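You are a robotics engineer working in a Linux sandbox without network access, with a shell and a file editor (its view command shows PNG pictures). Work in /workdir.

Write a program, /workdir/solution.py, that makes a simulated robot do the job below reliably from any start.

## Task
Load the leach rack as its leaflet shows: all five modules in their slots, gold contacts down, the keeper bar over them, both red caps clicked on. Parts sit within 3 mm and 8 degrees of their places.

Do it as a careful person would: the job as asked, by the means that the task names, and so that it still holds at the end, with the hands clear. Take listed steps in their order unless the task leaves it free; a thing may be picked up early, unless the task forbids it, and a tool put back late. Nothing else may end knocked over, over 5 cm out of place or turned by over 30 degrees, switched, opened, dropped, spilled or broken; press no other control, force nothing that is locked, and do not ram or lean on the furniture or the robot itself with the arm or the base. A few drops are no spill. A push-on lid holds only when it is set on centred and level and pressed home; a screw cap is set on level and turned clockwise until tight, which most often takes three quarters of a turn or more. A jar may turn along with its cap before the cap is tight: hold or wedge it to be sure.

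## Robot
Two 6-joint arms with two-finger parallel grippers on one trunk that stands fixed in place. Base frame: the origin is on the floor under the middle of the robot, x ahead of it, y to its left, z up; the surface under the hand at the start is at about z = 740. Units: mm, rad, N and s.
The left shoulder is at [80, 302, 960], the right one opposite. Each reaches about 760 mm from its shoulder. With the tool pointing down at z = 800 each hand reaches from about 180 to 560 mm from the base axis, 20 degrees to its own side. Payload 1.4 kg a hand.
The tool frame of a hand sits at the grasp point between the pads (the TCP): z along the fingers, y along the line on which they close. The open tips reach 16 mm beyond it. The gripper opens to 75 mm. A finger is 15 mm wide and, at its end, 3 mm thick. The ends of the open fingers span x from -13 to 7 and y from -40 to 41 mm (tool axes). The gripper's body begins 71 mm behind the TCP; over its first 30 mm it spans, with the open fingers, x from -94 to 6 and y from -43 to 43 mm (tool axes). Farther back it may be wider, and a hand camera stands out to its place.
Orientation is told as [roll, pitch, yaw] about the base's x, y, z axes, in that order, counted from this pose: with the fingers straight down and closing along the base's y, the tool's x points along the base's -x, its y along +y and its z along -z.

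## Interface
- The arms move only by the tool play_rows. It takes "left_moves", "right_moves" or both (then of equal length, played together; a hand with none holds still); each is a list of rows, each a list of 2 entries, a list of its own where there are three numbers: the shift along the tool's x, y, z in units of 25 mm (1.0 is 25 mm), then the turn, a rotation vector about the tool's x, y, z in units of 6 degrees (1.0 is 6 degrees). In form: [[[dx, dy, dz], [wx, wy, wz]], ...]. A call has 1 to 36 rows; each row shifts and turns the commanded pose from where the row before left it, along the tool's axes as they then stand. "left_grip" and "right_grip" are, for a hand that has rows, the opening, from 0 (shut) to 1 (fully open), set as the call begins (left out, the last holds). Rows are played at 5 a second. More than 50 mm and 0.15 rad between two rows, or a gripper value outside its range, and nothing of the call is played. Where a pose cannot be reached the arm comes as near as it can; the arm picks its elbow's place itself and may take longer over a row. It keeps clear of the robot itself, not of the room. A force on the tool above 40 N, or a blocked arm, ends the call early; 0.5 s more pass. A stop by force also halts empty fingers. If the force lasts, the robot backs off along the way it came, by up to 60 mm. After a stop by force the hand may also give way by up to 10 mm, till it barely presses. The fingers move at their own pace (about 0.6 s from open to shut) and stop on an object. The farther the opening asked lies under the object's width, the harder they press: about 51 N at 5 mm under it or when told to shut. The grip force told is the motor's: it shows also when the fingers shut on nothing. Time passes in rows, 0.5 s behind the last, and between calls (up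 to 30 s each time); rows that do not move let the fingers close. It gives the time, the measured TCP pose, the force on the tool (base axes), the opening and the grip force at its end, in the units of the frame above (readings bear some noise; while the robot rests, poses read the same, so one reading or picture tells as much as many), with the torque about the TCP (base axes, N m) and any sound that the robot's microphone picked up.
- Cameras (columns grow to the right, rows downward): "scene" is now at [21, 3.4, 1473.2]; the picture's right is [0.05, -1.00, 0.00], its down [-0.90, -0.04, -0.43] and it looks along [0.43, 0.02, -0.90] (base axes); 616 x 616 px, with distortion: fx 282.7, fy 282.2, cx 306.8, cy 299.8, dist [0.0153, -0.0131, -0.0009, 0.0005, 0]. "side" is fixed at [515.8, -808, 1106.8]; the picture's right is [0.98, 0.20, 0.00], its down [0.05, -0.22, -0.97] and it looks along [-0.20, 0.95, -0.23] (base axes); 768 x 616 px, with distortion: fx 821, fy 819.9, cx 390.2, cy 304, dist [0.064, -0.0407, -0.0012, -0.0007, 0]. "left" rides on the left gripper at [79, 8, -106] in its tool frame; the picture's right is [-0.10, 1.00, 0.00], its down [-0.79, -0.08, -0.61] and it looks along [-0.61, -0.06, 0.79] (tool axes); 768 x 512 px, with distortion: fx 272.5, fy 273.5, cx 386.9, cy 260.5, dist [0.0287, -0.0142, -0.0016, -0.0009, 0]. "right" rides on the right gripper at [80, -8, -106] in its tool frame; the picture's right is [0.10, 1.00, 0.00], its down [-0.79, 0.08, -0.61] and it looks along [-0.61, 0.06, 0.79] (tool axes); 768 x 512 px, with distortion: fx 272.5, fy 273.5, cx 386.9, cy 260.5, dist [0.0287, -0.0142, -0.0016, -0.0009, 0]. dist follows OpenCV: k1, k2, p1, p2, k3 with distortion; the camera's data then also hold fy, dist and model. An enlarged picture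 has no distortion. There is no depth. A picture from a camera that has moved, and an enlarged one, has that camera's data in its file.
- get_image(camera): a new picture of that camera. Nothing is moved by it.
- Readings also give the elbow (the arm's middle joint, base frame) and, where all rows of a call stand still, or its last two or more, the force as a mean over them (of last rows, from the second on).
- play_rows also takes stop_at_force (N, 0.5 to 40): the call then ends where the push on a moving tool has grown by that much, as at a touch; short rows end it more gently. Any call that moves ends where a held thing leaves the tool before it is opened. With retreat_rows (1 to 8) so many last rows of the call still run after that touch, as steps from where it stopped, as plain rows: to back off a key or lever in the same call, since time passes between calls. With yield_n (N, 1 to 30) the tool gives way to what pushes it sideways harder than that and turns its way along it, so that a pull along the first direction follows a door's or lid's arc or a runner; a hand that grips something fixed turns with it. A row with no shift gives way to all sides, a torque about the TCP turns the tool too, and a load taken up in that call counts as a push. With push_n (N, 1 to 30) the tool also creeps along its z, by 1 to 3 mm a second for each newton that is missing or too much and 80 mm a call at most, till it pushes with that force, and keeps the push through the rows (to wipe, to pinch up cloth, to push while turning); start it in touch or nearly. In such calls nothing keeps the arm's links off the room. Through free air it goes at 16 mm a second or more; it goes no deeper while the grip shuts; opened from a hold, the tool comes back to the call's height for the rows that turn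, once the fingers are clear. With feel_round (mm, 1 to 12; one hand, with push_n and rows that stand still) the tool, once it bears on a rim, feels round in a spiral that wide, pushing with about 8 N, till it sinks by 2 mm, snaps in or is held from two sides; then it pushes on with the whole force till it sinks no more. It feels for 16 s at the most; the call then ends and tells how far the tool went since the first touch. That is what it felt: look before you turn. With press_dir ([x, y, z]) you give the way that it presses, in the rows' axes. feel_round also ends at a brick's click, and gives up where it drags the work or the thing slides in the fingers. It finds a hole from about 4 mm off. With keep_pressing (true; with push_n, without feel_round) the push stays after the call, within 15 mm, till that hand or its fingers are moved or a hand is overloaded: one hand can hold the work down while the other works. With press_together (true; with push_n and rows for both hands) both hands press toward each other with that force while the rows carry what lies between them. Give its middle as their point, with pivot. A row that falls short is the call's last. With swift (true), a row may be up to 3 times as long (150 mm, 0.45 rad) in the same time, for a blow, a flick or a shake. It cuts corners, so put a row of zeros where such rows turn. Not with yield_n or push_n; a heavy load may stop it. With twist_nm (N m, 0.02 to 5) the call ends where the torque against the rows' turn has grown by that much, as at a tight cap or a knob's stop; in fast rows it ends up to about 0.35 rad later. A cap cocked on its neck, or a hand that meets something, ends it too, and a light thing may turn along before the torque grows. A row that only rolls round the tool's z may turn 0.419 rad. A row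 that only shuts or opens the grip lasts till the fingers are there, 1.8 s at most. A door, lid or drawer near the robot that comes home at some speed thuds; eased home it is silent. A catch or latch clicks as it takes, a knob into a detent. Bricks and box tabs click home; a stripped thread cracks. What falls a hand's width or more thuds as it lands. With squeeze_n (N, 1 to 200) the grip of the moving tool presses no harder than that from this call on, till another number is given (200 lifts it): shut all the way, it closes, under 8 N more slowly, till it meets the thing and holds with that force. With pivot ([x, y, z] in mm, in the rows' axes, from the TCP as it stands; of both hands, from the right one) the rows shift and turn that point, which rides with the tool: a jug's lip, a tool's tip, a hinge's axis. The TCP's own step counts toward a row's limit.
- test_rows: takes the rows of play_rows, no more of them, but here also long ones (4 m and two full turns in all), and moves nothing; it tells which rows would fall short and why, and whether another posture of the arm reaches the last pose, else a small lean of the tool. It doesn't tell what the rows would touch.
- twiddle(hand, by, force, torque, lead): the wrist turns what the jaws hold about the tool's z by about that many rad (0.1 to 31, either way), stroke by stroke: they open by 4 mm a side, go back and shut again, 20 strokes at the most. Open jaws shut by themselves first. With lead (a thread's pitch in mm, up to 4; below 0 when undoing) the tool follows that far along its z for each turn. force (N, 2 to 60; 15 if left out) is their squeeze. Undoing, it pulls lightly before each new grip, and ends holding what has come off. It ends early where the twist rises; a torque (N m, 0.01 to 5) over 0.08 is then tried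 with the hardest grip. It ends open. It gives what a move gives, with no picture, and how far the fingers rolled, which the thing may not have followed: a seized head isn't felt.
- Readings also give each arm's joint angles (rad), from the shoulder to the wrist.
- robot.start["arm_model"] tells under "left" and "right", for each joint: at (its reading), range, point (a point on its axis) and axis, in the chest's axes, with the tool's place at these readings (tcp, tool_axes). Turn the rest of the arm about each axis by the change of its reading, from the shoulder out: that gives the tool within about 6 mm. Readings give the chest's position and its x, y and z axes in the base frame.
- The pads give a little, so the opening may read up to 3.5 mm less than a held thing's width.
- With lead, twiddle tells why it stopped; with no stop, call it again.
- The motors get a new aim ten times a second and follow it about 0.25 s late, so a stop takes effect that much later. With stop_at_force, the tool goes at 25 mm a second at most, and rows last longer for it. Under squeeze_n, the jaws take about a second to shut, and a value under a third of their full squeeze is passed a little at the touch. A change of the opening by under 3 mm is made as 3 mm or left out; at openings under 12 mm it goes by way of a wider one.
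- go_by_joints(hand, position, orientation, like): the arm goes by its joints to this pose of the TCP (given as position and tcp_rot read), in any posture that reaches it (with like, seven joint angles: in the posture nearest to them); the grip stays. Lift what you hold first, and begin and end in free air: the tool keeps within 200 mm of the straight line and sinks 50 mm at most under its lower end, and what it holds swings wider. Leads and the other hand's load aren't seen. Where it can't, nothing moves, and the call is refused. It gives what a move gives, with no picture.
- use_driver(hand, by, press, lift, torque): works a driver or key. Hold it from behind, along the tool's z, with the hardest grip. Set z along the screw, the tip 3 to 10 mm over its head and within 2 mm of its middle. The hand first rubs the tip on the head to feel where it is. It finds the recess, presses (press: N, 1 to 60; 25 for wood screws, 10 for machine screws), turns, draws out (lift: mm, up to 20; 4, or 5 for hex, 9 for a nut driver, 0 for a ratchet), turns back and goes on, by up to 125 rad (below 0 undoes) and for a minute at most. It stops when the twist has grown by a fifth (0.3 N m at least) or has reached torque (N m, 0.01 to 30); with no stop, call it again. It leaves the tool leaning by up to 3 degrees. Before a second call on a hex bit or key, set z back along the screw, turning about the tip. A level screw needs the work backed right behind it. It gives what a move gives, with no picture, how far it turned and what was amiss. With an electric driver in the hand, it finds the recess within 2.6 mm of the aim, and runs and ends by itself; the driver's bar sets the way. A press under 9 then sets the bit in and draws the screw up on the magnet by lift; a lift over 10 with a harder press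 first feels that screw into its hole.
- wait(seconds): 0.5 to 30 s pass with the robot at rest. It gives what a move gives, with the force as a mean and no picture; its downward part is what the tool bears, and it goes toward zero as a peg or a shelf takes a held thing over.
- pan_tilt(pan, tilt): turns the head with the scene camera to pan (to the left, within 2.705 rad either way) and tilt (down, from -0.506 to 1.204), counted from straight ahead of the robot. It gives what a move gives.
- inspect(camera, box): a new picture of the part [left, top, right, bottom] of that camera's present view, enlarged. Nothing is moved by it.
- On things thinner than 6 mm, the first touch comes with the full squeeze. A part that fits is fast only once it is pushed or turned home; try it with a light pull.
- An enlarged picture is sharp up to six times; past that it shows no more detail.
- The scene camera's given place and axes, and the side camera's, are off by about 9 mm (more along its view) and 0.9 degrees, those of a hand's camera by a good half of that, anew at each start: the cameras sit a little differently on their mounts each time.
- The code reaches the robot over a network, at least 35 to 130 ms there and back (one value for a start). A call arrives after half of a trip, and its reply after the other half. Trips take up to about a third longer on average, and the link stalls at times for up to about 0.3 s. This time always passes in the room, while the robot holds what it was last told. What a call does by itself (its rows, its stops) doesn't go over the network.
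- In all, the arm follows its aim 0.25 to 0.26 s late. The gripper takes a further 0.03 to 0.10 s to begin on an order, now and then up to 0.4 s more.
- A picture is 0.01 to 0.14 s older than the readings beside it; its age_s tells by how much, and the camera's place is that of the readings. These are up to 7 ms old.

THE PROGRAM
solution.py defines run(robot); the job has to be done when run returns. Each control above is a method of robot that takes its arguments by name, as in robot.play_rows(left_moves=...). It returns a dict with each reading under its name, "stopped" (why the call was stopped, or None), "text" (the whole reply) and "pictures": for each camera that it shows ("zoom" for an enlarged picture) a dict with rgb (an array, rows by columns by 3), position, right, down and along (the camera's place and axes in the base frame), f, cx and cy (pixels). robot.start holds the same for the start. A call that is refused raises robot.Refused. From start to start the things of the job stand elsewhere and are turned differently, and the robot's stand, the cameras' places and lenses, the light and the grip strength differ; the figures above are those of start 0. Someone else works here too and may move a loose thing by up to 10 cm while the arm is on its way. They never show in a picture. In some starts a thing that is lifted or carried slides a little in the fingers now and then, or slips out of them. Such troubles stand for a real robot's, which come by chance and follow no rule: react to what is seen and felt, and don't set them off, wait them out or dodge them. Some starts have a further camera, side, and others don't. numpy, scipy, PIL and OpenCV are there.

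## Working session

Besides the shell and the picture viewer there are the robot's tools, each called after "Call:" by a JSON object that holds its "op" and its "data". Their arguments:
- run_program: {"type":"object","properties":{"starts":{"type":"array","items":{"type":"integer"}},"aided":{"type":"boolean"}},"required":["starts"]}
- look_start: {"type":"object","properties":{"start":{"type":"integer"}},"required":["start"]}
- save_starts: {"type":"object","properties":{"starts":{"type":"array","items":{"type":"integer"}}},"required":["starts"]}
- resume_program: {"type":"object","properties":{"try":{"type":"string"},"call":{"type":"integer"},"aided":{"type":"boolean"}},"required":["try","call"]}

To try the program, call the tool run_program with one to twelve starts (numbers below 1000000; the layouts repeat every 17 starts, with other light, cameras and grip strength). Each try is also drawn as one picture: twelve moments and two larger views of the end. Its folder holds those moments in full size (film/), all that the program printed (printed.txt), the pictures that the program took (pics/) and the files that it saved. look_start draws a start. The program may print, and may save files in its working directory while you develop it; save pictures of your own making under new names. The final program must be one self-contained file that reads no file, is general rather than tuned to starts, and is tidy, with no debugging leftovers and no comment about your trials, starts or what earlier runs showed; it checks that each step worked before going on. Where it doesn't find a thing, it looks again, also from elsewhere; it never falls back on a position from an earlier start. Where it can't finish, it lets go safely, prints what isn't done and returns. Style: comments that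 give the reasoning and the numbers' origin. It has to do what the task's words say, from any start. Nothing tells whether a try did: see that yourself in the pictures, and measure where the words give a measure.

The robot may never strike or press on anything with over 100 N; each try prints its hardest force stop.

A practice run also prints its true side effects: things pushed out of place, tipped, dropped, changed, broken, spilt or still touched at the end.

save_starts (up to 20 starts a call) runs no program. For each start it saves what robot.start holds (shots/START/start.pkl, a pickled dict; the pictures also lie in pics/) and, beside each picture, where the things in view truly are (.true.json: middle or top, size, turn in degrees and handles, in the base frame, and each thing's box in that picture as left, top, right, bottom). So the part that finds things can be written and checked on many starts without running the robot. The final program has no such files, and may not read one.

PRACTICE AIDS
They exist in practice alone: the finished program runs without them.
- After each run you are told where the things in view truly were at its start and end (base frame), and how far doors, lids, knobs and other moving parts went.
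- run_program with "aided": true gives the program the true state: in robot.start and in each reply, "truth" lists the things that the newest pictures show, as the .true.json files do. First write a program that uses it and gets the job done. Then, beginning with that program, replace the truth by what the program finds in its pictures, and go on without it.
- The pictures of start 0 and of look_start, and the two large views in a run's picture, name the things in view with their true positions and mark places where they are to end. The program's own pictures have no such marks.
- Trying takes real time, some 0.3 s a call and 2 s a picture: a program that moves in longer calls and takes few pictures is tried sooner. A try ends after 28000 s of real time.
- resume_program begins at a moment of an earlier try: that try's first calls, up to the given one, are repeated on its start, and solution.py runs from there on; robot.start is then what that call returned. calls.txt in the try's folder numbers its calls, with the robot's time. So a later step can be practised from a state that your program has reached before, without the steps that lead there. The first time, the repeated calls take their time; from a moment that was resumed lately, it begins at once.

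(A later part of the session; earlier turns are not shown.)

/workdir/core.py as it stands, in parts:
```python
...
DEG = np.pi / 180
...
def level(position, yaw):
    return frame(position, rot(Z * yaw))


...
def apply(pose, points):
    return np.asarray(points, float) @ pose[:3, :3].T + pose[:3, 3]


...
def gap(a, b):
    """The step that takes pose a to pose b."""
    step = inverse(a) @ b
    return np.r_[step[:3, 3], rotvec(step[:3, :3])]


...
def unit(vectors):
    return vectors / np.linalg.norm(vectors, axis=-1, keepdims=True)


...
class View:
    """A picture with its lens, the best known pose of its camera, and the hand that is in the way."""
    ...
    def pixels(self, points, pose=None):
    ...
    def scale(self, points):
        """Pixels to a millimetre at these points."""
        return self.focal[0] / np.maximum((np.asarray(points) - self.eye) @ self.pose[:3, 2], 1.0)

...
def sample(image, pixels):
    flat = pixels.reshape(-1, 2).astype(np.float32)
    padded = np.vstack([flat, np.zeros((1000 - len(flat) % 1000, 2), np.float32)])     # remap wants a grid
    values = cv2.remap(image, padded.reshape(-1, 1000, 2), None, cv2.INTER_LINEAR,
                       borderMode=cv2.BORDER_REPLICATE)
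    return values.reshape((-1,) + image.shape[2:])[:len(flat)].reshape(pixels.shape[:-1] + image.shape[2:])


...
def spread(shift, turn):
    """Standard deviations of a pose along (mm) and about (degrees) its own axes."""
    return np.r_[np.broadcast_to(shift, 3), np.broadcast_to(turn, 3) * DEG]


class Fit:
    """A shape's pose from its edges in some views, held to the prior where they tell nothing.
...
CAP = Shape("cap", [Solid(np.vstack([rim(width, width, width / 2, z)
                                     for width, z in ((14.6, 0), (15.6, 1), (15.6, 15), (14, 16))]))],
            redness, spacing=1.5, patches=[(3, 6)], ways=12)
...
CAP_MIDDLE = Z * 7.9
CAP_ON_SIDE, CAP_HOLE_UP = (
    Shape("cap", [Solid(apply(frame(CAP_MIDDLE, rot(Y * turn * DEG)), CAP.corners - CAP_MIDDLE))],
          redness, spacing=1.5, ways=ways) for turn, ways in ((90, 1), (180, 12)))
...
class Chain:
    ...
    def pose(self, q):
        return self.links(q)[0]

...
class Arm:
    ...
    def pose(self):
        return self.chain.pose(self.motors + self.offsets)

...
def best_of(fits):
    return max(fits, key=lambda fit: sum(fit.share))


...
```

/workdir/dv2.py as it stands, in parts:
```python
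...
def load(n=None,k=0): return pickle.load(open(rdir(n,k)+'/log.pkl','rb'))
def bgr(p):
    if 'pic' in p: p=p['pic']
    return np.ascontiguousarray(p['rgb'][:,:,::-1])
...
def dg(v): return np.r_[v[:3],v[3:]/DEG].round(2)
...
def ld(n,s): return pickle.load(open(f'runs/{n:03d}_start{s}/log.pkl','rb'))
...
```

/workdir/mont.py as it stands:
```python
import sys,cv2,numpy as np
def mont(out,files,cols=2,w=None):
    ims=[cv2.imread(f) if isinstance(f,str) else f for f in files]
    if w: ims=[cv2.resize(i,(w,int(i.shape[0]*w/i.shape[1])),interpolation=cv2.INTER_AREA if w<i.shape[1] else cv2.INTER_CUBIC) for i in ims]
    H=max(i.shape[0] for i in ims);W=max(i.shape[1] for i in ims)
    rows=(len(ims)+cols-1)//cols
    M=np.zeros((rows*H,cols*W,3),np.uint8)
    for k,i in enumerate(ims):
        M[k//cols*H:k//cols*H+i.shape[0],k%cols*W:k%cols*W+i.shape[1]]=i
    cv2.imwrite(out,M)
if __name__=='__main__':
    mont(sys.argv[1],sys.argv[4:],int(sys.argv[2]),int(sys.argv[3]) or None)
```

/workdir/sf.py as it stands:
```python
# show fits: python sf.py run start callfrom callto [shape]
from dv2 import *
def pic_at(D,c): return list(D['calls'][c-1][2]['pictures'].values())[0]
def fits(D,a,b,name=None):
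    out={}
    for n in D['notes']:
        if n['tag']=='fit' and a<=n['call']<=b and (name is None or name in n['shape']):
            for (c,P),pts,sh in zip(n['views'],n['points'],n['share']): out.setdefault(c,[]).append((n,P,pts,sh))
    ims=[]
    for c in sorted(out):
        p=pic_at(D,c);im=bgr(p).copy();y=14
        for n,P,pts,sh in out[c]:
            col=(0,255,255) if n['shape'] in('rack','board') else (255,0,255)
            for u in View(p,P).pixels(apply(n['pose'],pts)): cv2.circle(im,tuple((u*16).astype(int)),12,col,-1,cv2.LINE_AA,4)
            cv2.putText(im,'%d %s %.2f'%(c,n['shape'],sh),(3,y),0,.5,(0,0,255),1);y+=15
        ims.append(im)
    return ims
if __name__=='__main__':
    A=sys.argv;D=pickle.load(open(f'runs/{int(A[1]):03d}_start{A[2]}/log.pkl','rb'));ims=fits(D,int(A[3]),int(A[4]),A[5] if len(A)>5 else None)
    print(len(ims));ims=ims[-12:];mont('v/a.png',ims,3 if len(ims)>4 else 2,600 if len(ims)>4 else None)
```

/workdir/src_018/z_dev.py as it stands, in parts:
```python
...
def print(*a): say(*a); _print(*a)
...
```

View /workdir/v/a.png

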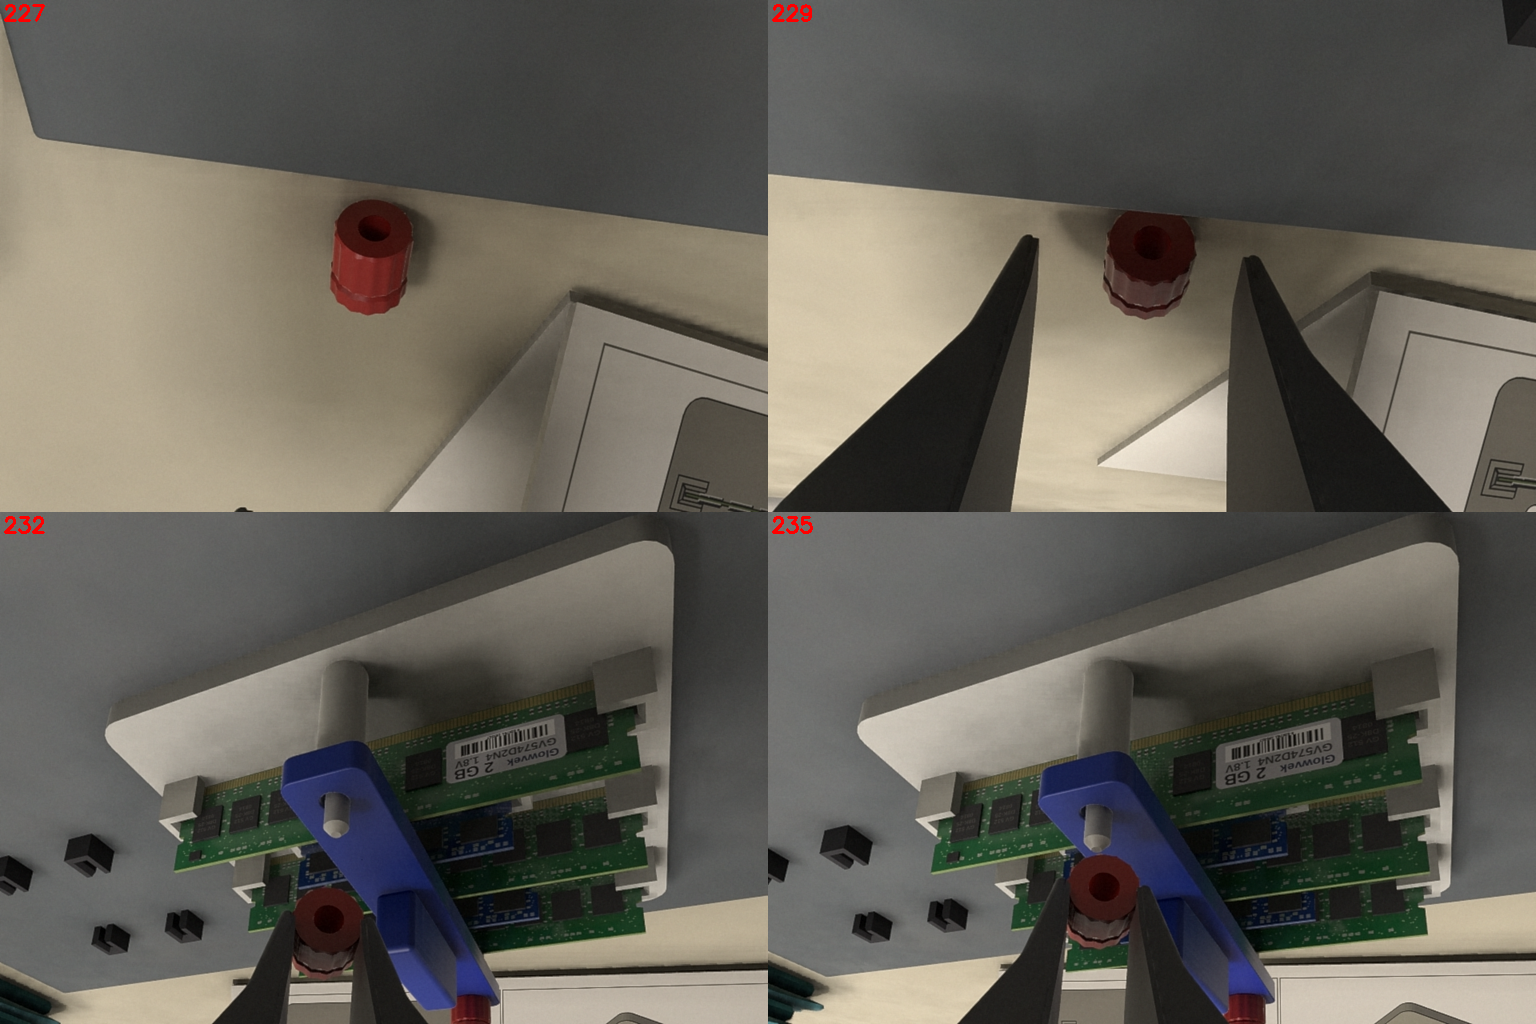

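```bash
cd /workdir; cat > t19.py <<'E'
from dv2 import *
from sf import fits
ims=[]
for d in sorted(glob.glob('runs/01[5-9]*')+glob.glob('runs/02*')):
    try: D=pickle.load(open(d+'/log.pkl','rb'))
    except Exception: continue
    N=[n for n in D['notes'] if n['tag']=='fit' and n['shape']=='board']
    if not N: continue
    n=N[-1];print(d,dg(gap(n['prior'],n['pose']))[[0,1,5]],np.round(n['share'],2))
    if d.endswith('021_start14') or d.endswith('021_start3'): ims+=fits(D,n['call'],n['call'],'board')
mont('v/a.png',ims,2,None)
E
python t19.py
```

```text
runs/016_start0 [-31.48   0.39   0.03] [0.93]
runs/016_start4 [-31.22   1.43   0.05] [0.93]
runs/017_start11 [-32.47   0.48   0.01] [0.89]
runs/017_start13 [-31.36   0.99   0.08] [0.94]
runs/017_start16 [-31.11   0.94  -0.  ] [0.93]
runs/017_start3 [-32.41   1.5   -0.06] [0.92]
runs/017_start6 [-31.63   0.88   0.01] [0.94]
runs/017_start8 [-31.97   0.32  -0.01] [0.92]
runs/018_start1 [-31.99   1.43   0.02] [0.91]
runs/018_start10 [-31.78   0.79   0.01] [0.94]
runs/018_start12 [-32.17   0.48  -0.01] [0.87]
runs/018_start13 [-31.55   0.82   0.04] [0.94]
runs/018_start2 [-31.81   0.39   0.03] [0.94]
runs/018_start5 [-31.39   1.61   0.  ] [0.94]
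runs/018_start7 [-31.28   1.43  -0.02] [0.94]
runs/018_start9 [-32.26   0.58   0.01] [0.94]
runs/020_start1 [-31.94   1.41   0.03] [0.9]
runs/020_start9 [-32.2    0.56  -0.  ] [0.94]
runs/021_start1 [-31.92   1.4    0.02] [0.91]
runs/021_start14 [-31.45 -58.93   0.05] [0.68]
runs/021_start18 [-32.52   0.53   0.03] [0.92]
runs/021_start3 [-32.43   1.48  -0.05] [0.92]
```

View /workdir/v/a.png

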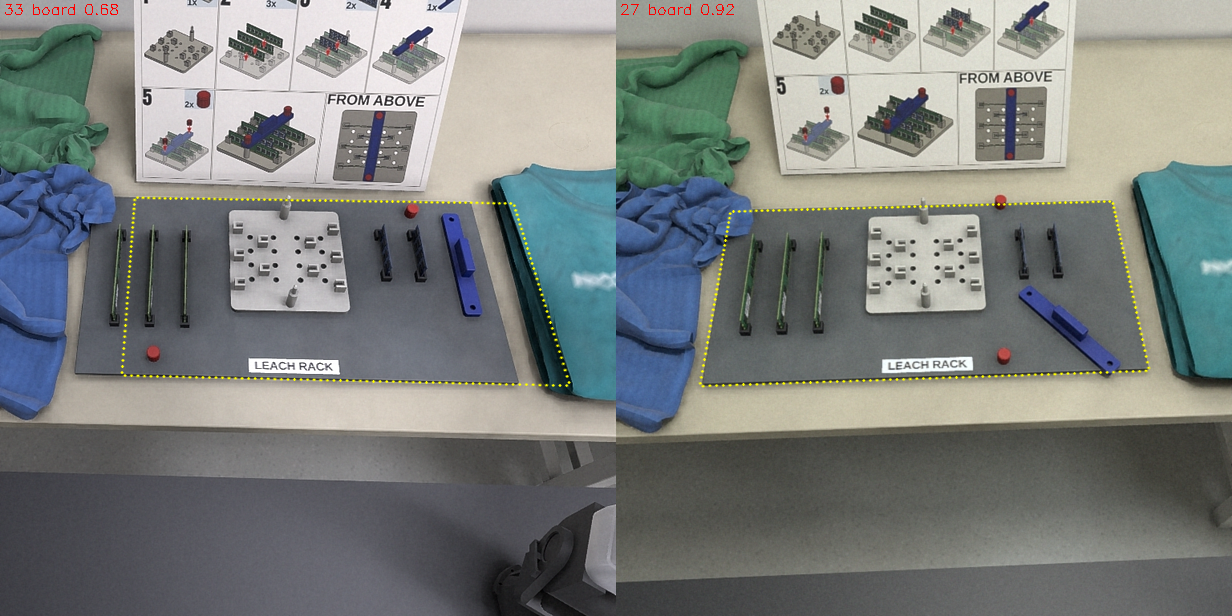

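```bash
cd /workdir; cat > t20.py <<'E'
# collect close looks at loose caps
from dv2 import *
from sf import pic_at
out=[]
for d in sorted(glob.glob('runs/01[6-9]*')+glob.glob('runs/02*')):
    try: D=pickle.load(open(d+'/log.pkl','rb'))
    except Exception: continue
    seen=set()
    for n in D['notes']:
        if n['tag']!='fit' or n['shape']!='cap' or len(n['views'])!=1 or n['pose'][2,3]>760: continue
        c,P=n['views'][0]
        if c<1: continue
        key=(c,round(n['pose'][0,3]/30),round(n['pose'][1,3]/30))
        if key in seen or n['share'][0]<0.25: continue
        seen.add(key);p=pic_at(D,c);cam=D['calls'][c-1][1].get('camera')
        V=View(p,P);u=V.pixels(apply(n['pose'],Z*8));r=int(V.scale(n['pose'][:3,3])*22)
        lo=np.clip((u-r).astype(int),0,None);q=dict(p);q['rgb']=p['rgb'][lo[1]:int(u[1]+r),lo[0]:int(u[0]+r)].copy();q['cx']=p['cx']-lo[0];q['cy']=p['cy']-lo[1]
        out.append(dict(run=d[5:],call=c,cam=cam,pic=q,P=P,pose=n['pose']))
pickle.dump(out,open('caps.pkl','wb'));print(len(out))
import collections;print(collections.Counter((o['run'],o['cam']=='scene') for o in out))
E
python t20.py
```

```text
387
Counter({('018_start7', True): 59, ('021_start3', True): 40, ('021_start1', True): 35, ('021_start18', False): 30, ('021_start18', True): 28, ('017_start13', True): 16, ('018_start1', True): 11, ('017_start3', False): 9, ('017_start3', True): 8, ('017_start6', False): 8, ('018_start13', True): 8, ('018_start1', False): 7, ('018_start12', False): 7, ('021_start14', False): 7, ('016_start4', False): 6, ('017_start11', True): 6, ('018_start5', True): 6, ('021_start14', True): 6, ('017_start11', False): 5, ('017_start8', False): 5, ('018_start10', False): 5, ('018_start2', False): 5, ('018_start7', False): 5, ('021_start3', False): 5, ('016_start0',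 True): 4, ('016_start0', False): 4, ('017_start16', False): 4, ('017_start8', True): 4, ('018_start10', True): 4, ('018_start13', False): 4, ('018_start2', True): 4, ('018_start5', False): 4, ('018_start9', False): 4, ('021_start1', False): 4, ('016_start4', True): 3, ('017_start16', True): 3, ('017_start6', True): 3, ('018_start9', True): 3, ('020_start1', True): 3, ('020_start9', True): 3, ('018_start12', True): 2})
```

```bash
cd /workdir; cat > t21.py <<'E'
from dv2 import *
import core
core.say=lambda *a:None
C=pickle.load(open('caps.pkl','rb'))
def face(view,middle,axis):
    first = unit(np.cross(axis, view.eye - middle) + 1e-6)
    angles = np.arange(32)[:, None] * np.pi / 16
    ring = np.cos(angles) * first + np.sin(angles) * np.cross(axis, first)
    soft=cv2.GaussianBlur(view.rgb,(0,0),0.7)
    hole=np.median(sample(soft, view.pixels(middle + 1.8 * ring))[:, 0])
    f=np.concatenate([sample(soft, view.pixels(middle + r * ring)) for r in (4.4,5.2,6)])
    m=np.median(f,0)
    return hole/m[0], np.abs(f-m).mean()/m[0]
ims=[];rows=[];last=None
for o in C:
    if o['cam']=='scene': continue
    V=View(o['pic'],o['P']);doubt = spread([4, 4, 1.5], [0.5, 0.5, 20]);pose=o['pose']
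    st=Fit(CAP,pose,doubt,[V]);ly=best_of(Fit(CAP_ON_SIDE, pose @ level([0, 0, 0], t * DEG), doubt,[V]) for t in range(-90,90,30))
    mid,ax=apply(ly.pose,CAP_MIDDLE),ly.pose[:3,0];fc=unit(V.eye-mid)@ax
    a=face(V,apply(st.pose,Z*16),Z);b=face(V,mid+8*np.sign(fc)*ax,ax)
    up=unit(V.eye-mid)[2]
    im=cv2.resize(bgr(o['pic']),(150,150))
    for k,t in enumerate(('%d up%.2f f%.2f'%(len(ims),up,abs(fc)),'S %.2f %.2f %.3f'%(st.share[0],*a),'L %.2f %.2f %.3f'%(ly.share[0],*b))): cv2.putText(im,t,(1,(10,132,146)[k]),0,.42,(0,255,255),1)
    ims.append(im)
print(len(ims))
pickle.dump(ims,open('ims.pkl','wb'))
im=np.vstack([np.hstack((ims+[ims[0]*0]*12)[i:i+12]) for i in range(0,len(ims),12)]);cv2.imwrite('v/a.png',im);print(im.shape)
E
python t21.py
```

```text
128
(1650, 1800, 3)
```

View /workdir/v/a.png

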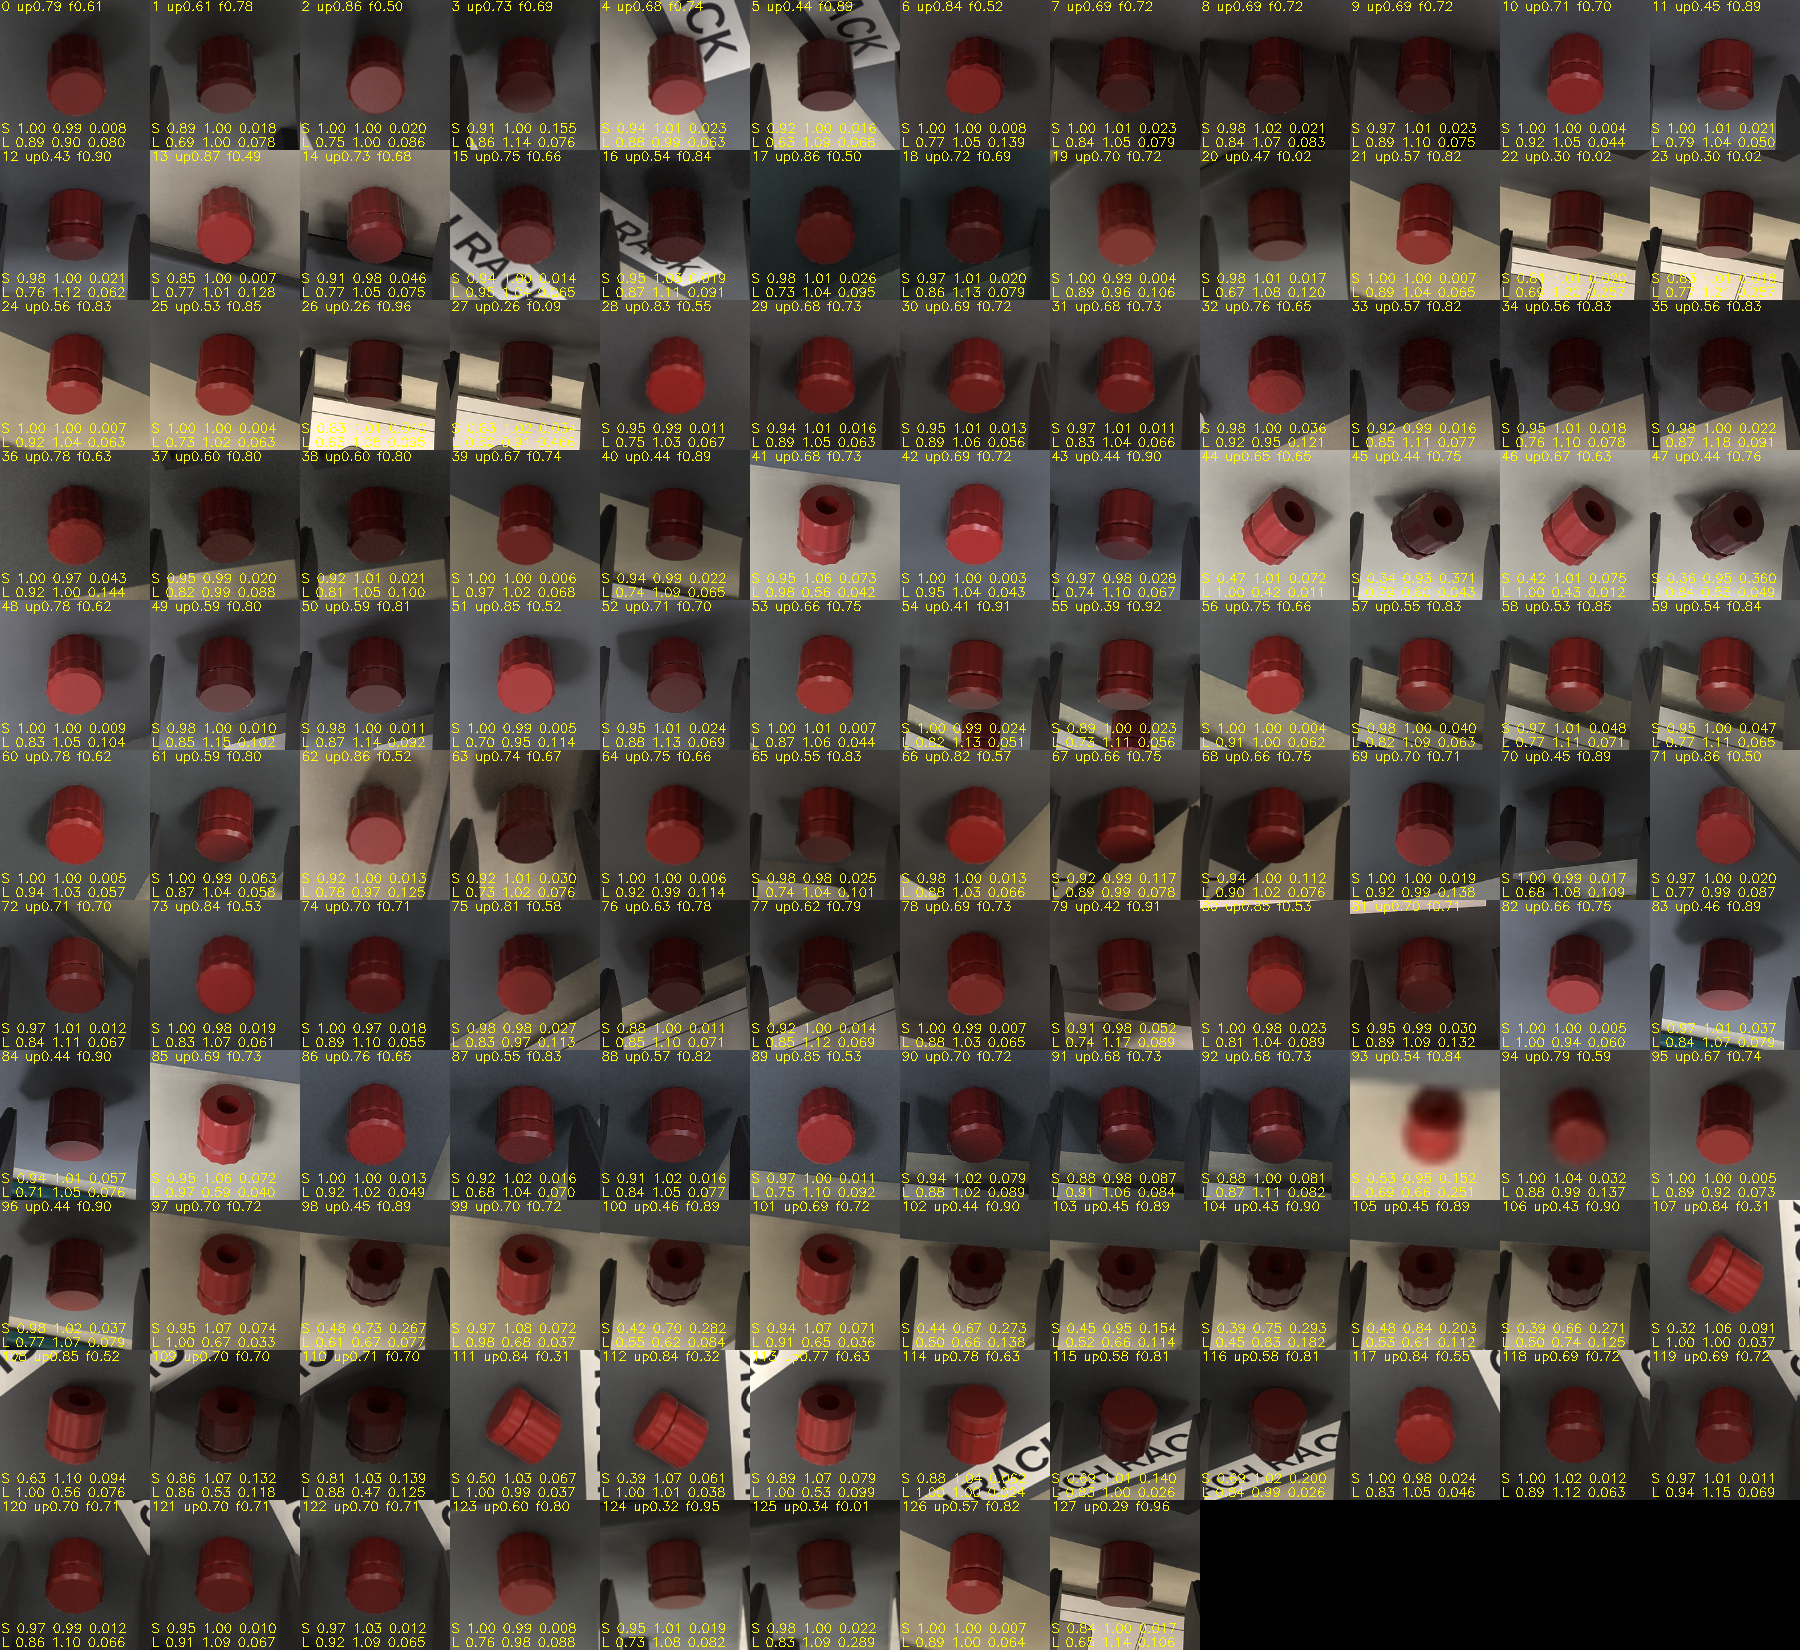

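```bash
cd /workdir; python - <<'E'
from dv2 import *
D=ld(21,18)
for c in range(770,783):
    n,kw,r=D['calls'][c-1]
    if 'right_position' in r: print(c,n,len(kw.get('right_moves',[])),kw.get('right_grip'),r['right_position'],np.round(np.array(r['right_tcp_rot'])/DEG),r['right_contact_force'],r['right_grip_width'],r['right_joint angles'])
print(D['calls'][776][2]['text'][:600])
print(np.round(np.array([np.r_[np.array(a)*25,np.array(b)*6] for a,b in D['calls'][776][1]['right_moves']]),1))
E
```

```text
771 play_rows 1 0.0 [399.6, -111.9, 771.2] [ -1. -23. 138.] [1.9, 1.6, 1.9] 14.3 [0.447, 0.721, 0.0, 1.695, 0.855, 1.197, -1.976]
772 play_rows 30 None [390.5, -94.5, 773.8] [ -3.  46. 133.] [-3.1, -3.6, 5.9] 14.3 [0.949, 0.908, 0.0, 1.773, 0.595, 2.374, -1.337]
773 play_rows 17 None [392.6, -97.3, 773.8] [ -3.  46. 133.] [-4.2, -3.7, 5.5] 14.3 [0.941, 0.908, 0.0, 1.775, 0.592, 2.374, -1.344]
774 play_rows 17 None [391.1, -97.0, 774.1] [ -3.  47. 133.] [-3.7, -4.4, 7.5] 14.3 [0.946, 0.911, 0.0, 1.77, 0.604, 2.377, -1.332]
775 play_rows 17 None [390.3, -97.5, 773.7] [ -2.  47. 133.] [-3.3, -3.8, 7.1] 14.3 [0.946, 0.909, 0.0, 1.775, 0.604, 2.374, -1.335]
776 play_rows 17 None [392.3, -97.0, 773.6] [ -2.  47. 133.] [-4.2, -4.8, 8.2] 14.3 [0.942, 0.911, 0.0, 1.77, 0.6, 2.375, -1.344]
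777 play_rows 17 None [388.7, -99.3, 775.4] [ -3.  47. 133.] [0.4, 1.5, -0.2] 14.3 [0.948, 0.902, 0.0, 1.784, 0.602, 2.379, -1.323]
778 play_rows 2 None [389.2, -99.4, 774.8] [ -3.  47. 132.] [-2.2, -3.9, 5.1] 14.3 [0.946, 0.904, 0.0, 1.784, 0.599, 2.379, -1.323]
779 play_rows 1 0.4266666666666667 [389.6, -98.9, 775.5] [ -3.  47. 132.] [-3.4, -1.9, 4.7] 32.1 [0.946, 0.902, 0.0, 1.784, 0.599, 2.382, -1.323]
780 play_rows 6 None [387.8, -103.1, 815.2] [ -2.  47. 133.] [2.9, 5.2, -3.6] 32.3 [0.944, 0.785, 0.0, 1.803, 0.705, 2.382, -1.325]
781 go_by_joints 0 None [387.7, -103.2, 815.1] [ -2.  47. 133.] [1.6, 3.9, -2.4] 32.3 [0.944, 0.785, 0.0, 1.803, 0.705, 2.382, -1.325]
782 play_rows 36 None [295.8, -441.3, 963.4] [  0.  -3. -20.] [2.4, 0.0, -1.3] 32.3 [-0.52, 0.138, 0.0, 1.737, 1.223, 1.559, -0.171]
time_s: 1128.7
left_position: [282.4, 434.4, 967.4]
left_tcp_rot: [-0.063, 0.016, 0.431]
left_contact_force: [-0.3, 0.2, -0.2]
left_wrist_torque: [-0.01, -0.01, 0.04]
left_grip_width: 13.2
left_finger_force: 0.1
left_joint angles: [-0.56, 0.141, 0.0, 1.728, 1.297, 1.511, -0.129]
left_elbow: [109.0, 330.1, 1221.0]
right_position: [388.7, -99.3, 775.4]
right_tcp_rot: [-0.047, 0.818, 2.315]
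right_contact_force: [0.4, 1.5, -0.2]
right_wrist_torque: [0.0, 0.02, 0.01]
right_grip_width: 14.3
right_finger_force: 54.6
right_joint angles: [0.948, 0.902, 0.0, 1.784, 0.602, 2.379, -1.323]
right_elbow: [19
[[  9.1   6.9  -7.3  -0.9   0.2  -0.8]
 [ 14.1   0.2 -13.2   0.   -0.   -0. ]
 [ 14.1   0.2 -13.2   0.    0.   -0. ]
 [ 14.1   0.1 -13.2   0.    0.   -0. ]
 [  1.8  -8.4  -3.7   1.   -0.3   1.1]
 [ 14.2  -0.1 -13.5   0.    0.   -0. ]
 [ 14.2  -0.1 -13.5   0.    0.   -0. ]
 [-13.8   5.8  11.6  -0.7   1.   -1.7]
 [ -3.4   2.   -3.8   0.8   1.5   0. ]
 [-14.2   0.8  12.6  -0.   -0.    0. ]
 [-14.2   0.8  12.6  -0.   -0.    0. ]
 [-14.2   0.8  12.5  -0.    0.    0. ]
 [  1.5  -7.4  -0.2   0.4  -1.    1.5]
 [ -8.4  -0.7  11.1  -0.4  -0.7  -0. ]
 [ -8.6  -0.1  10.4  -0.3  -0.5  -0. ]
 [ -8.8   0.6   9.7  -0.1  -0.2  -0. ]
 [  0.    0.    0.    0.    0.    0. ]]
```

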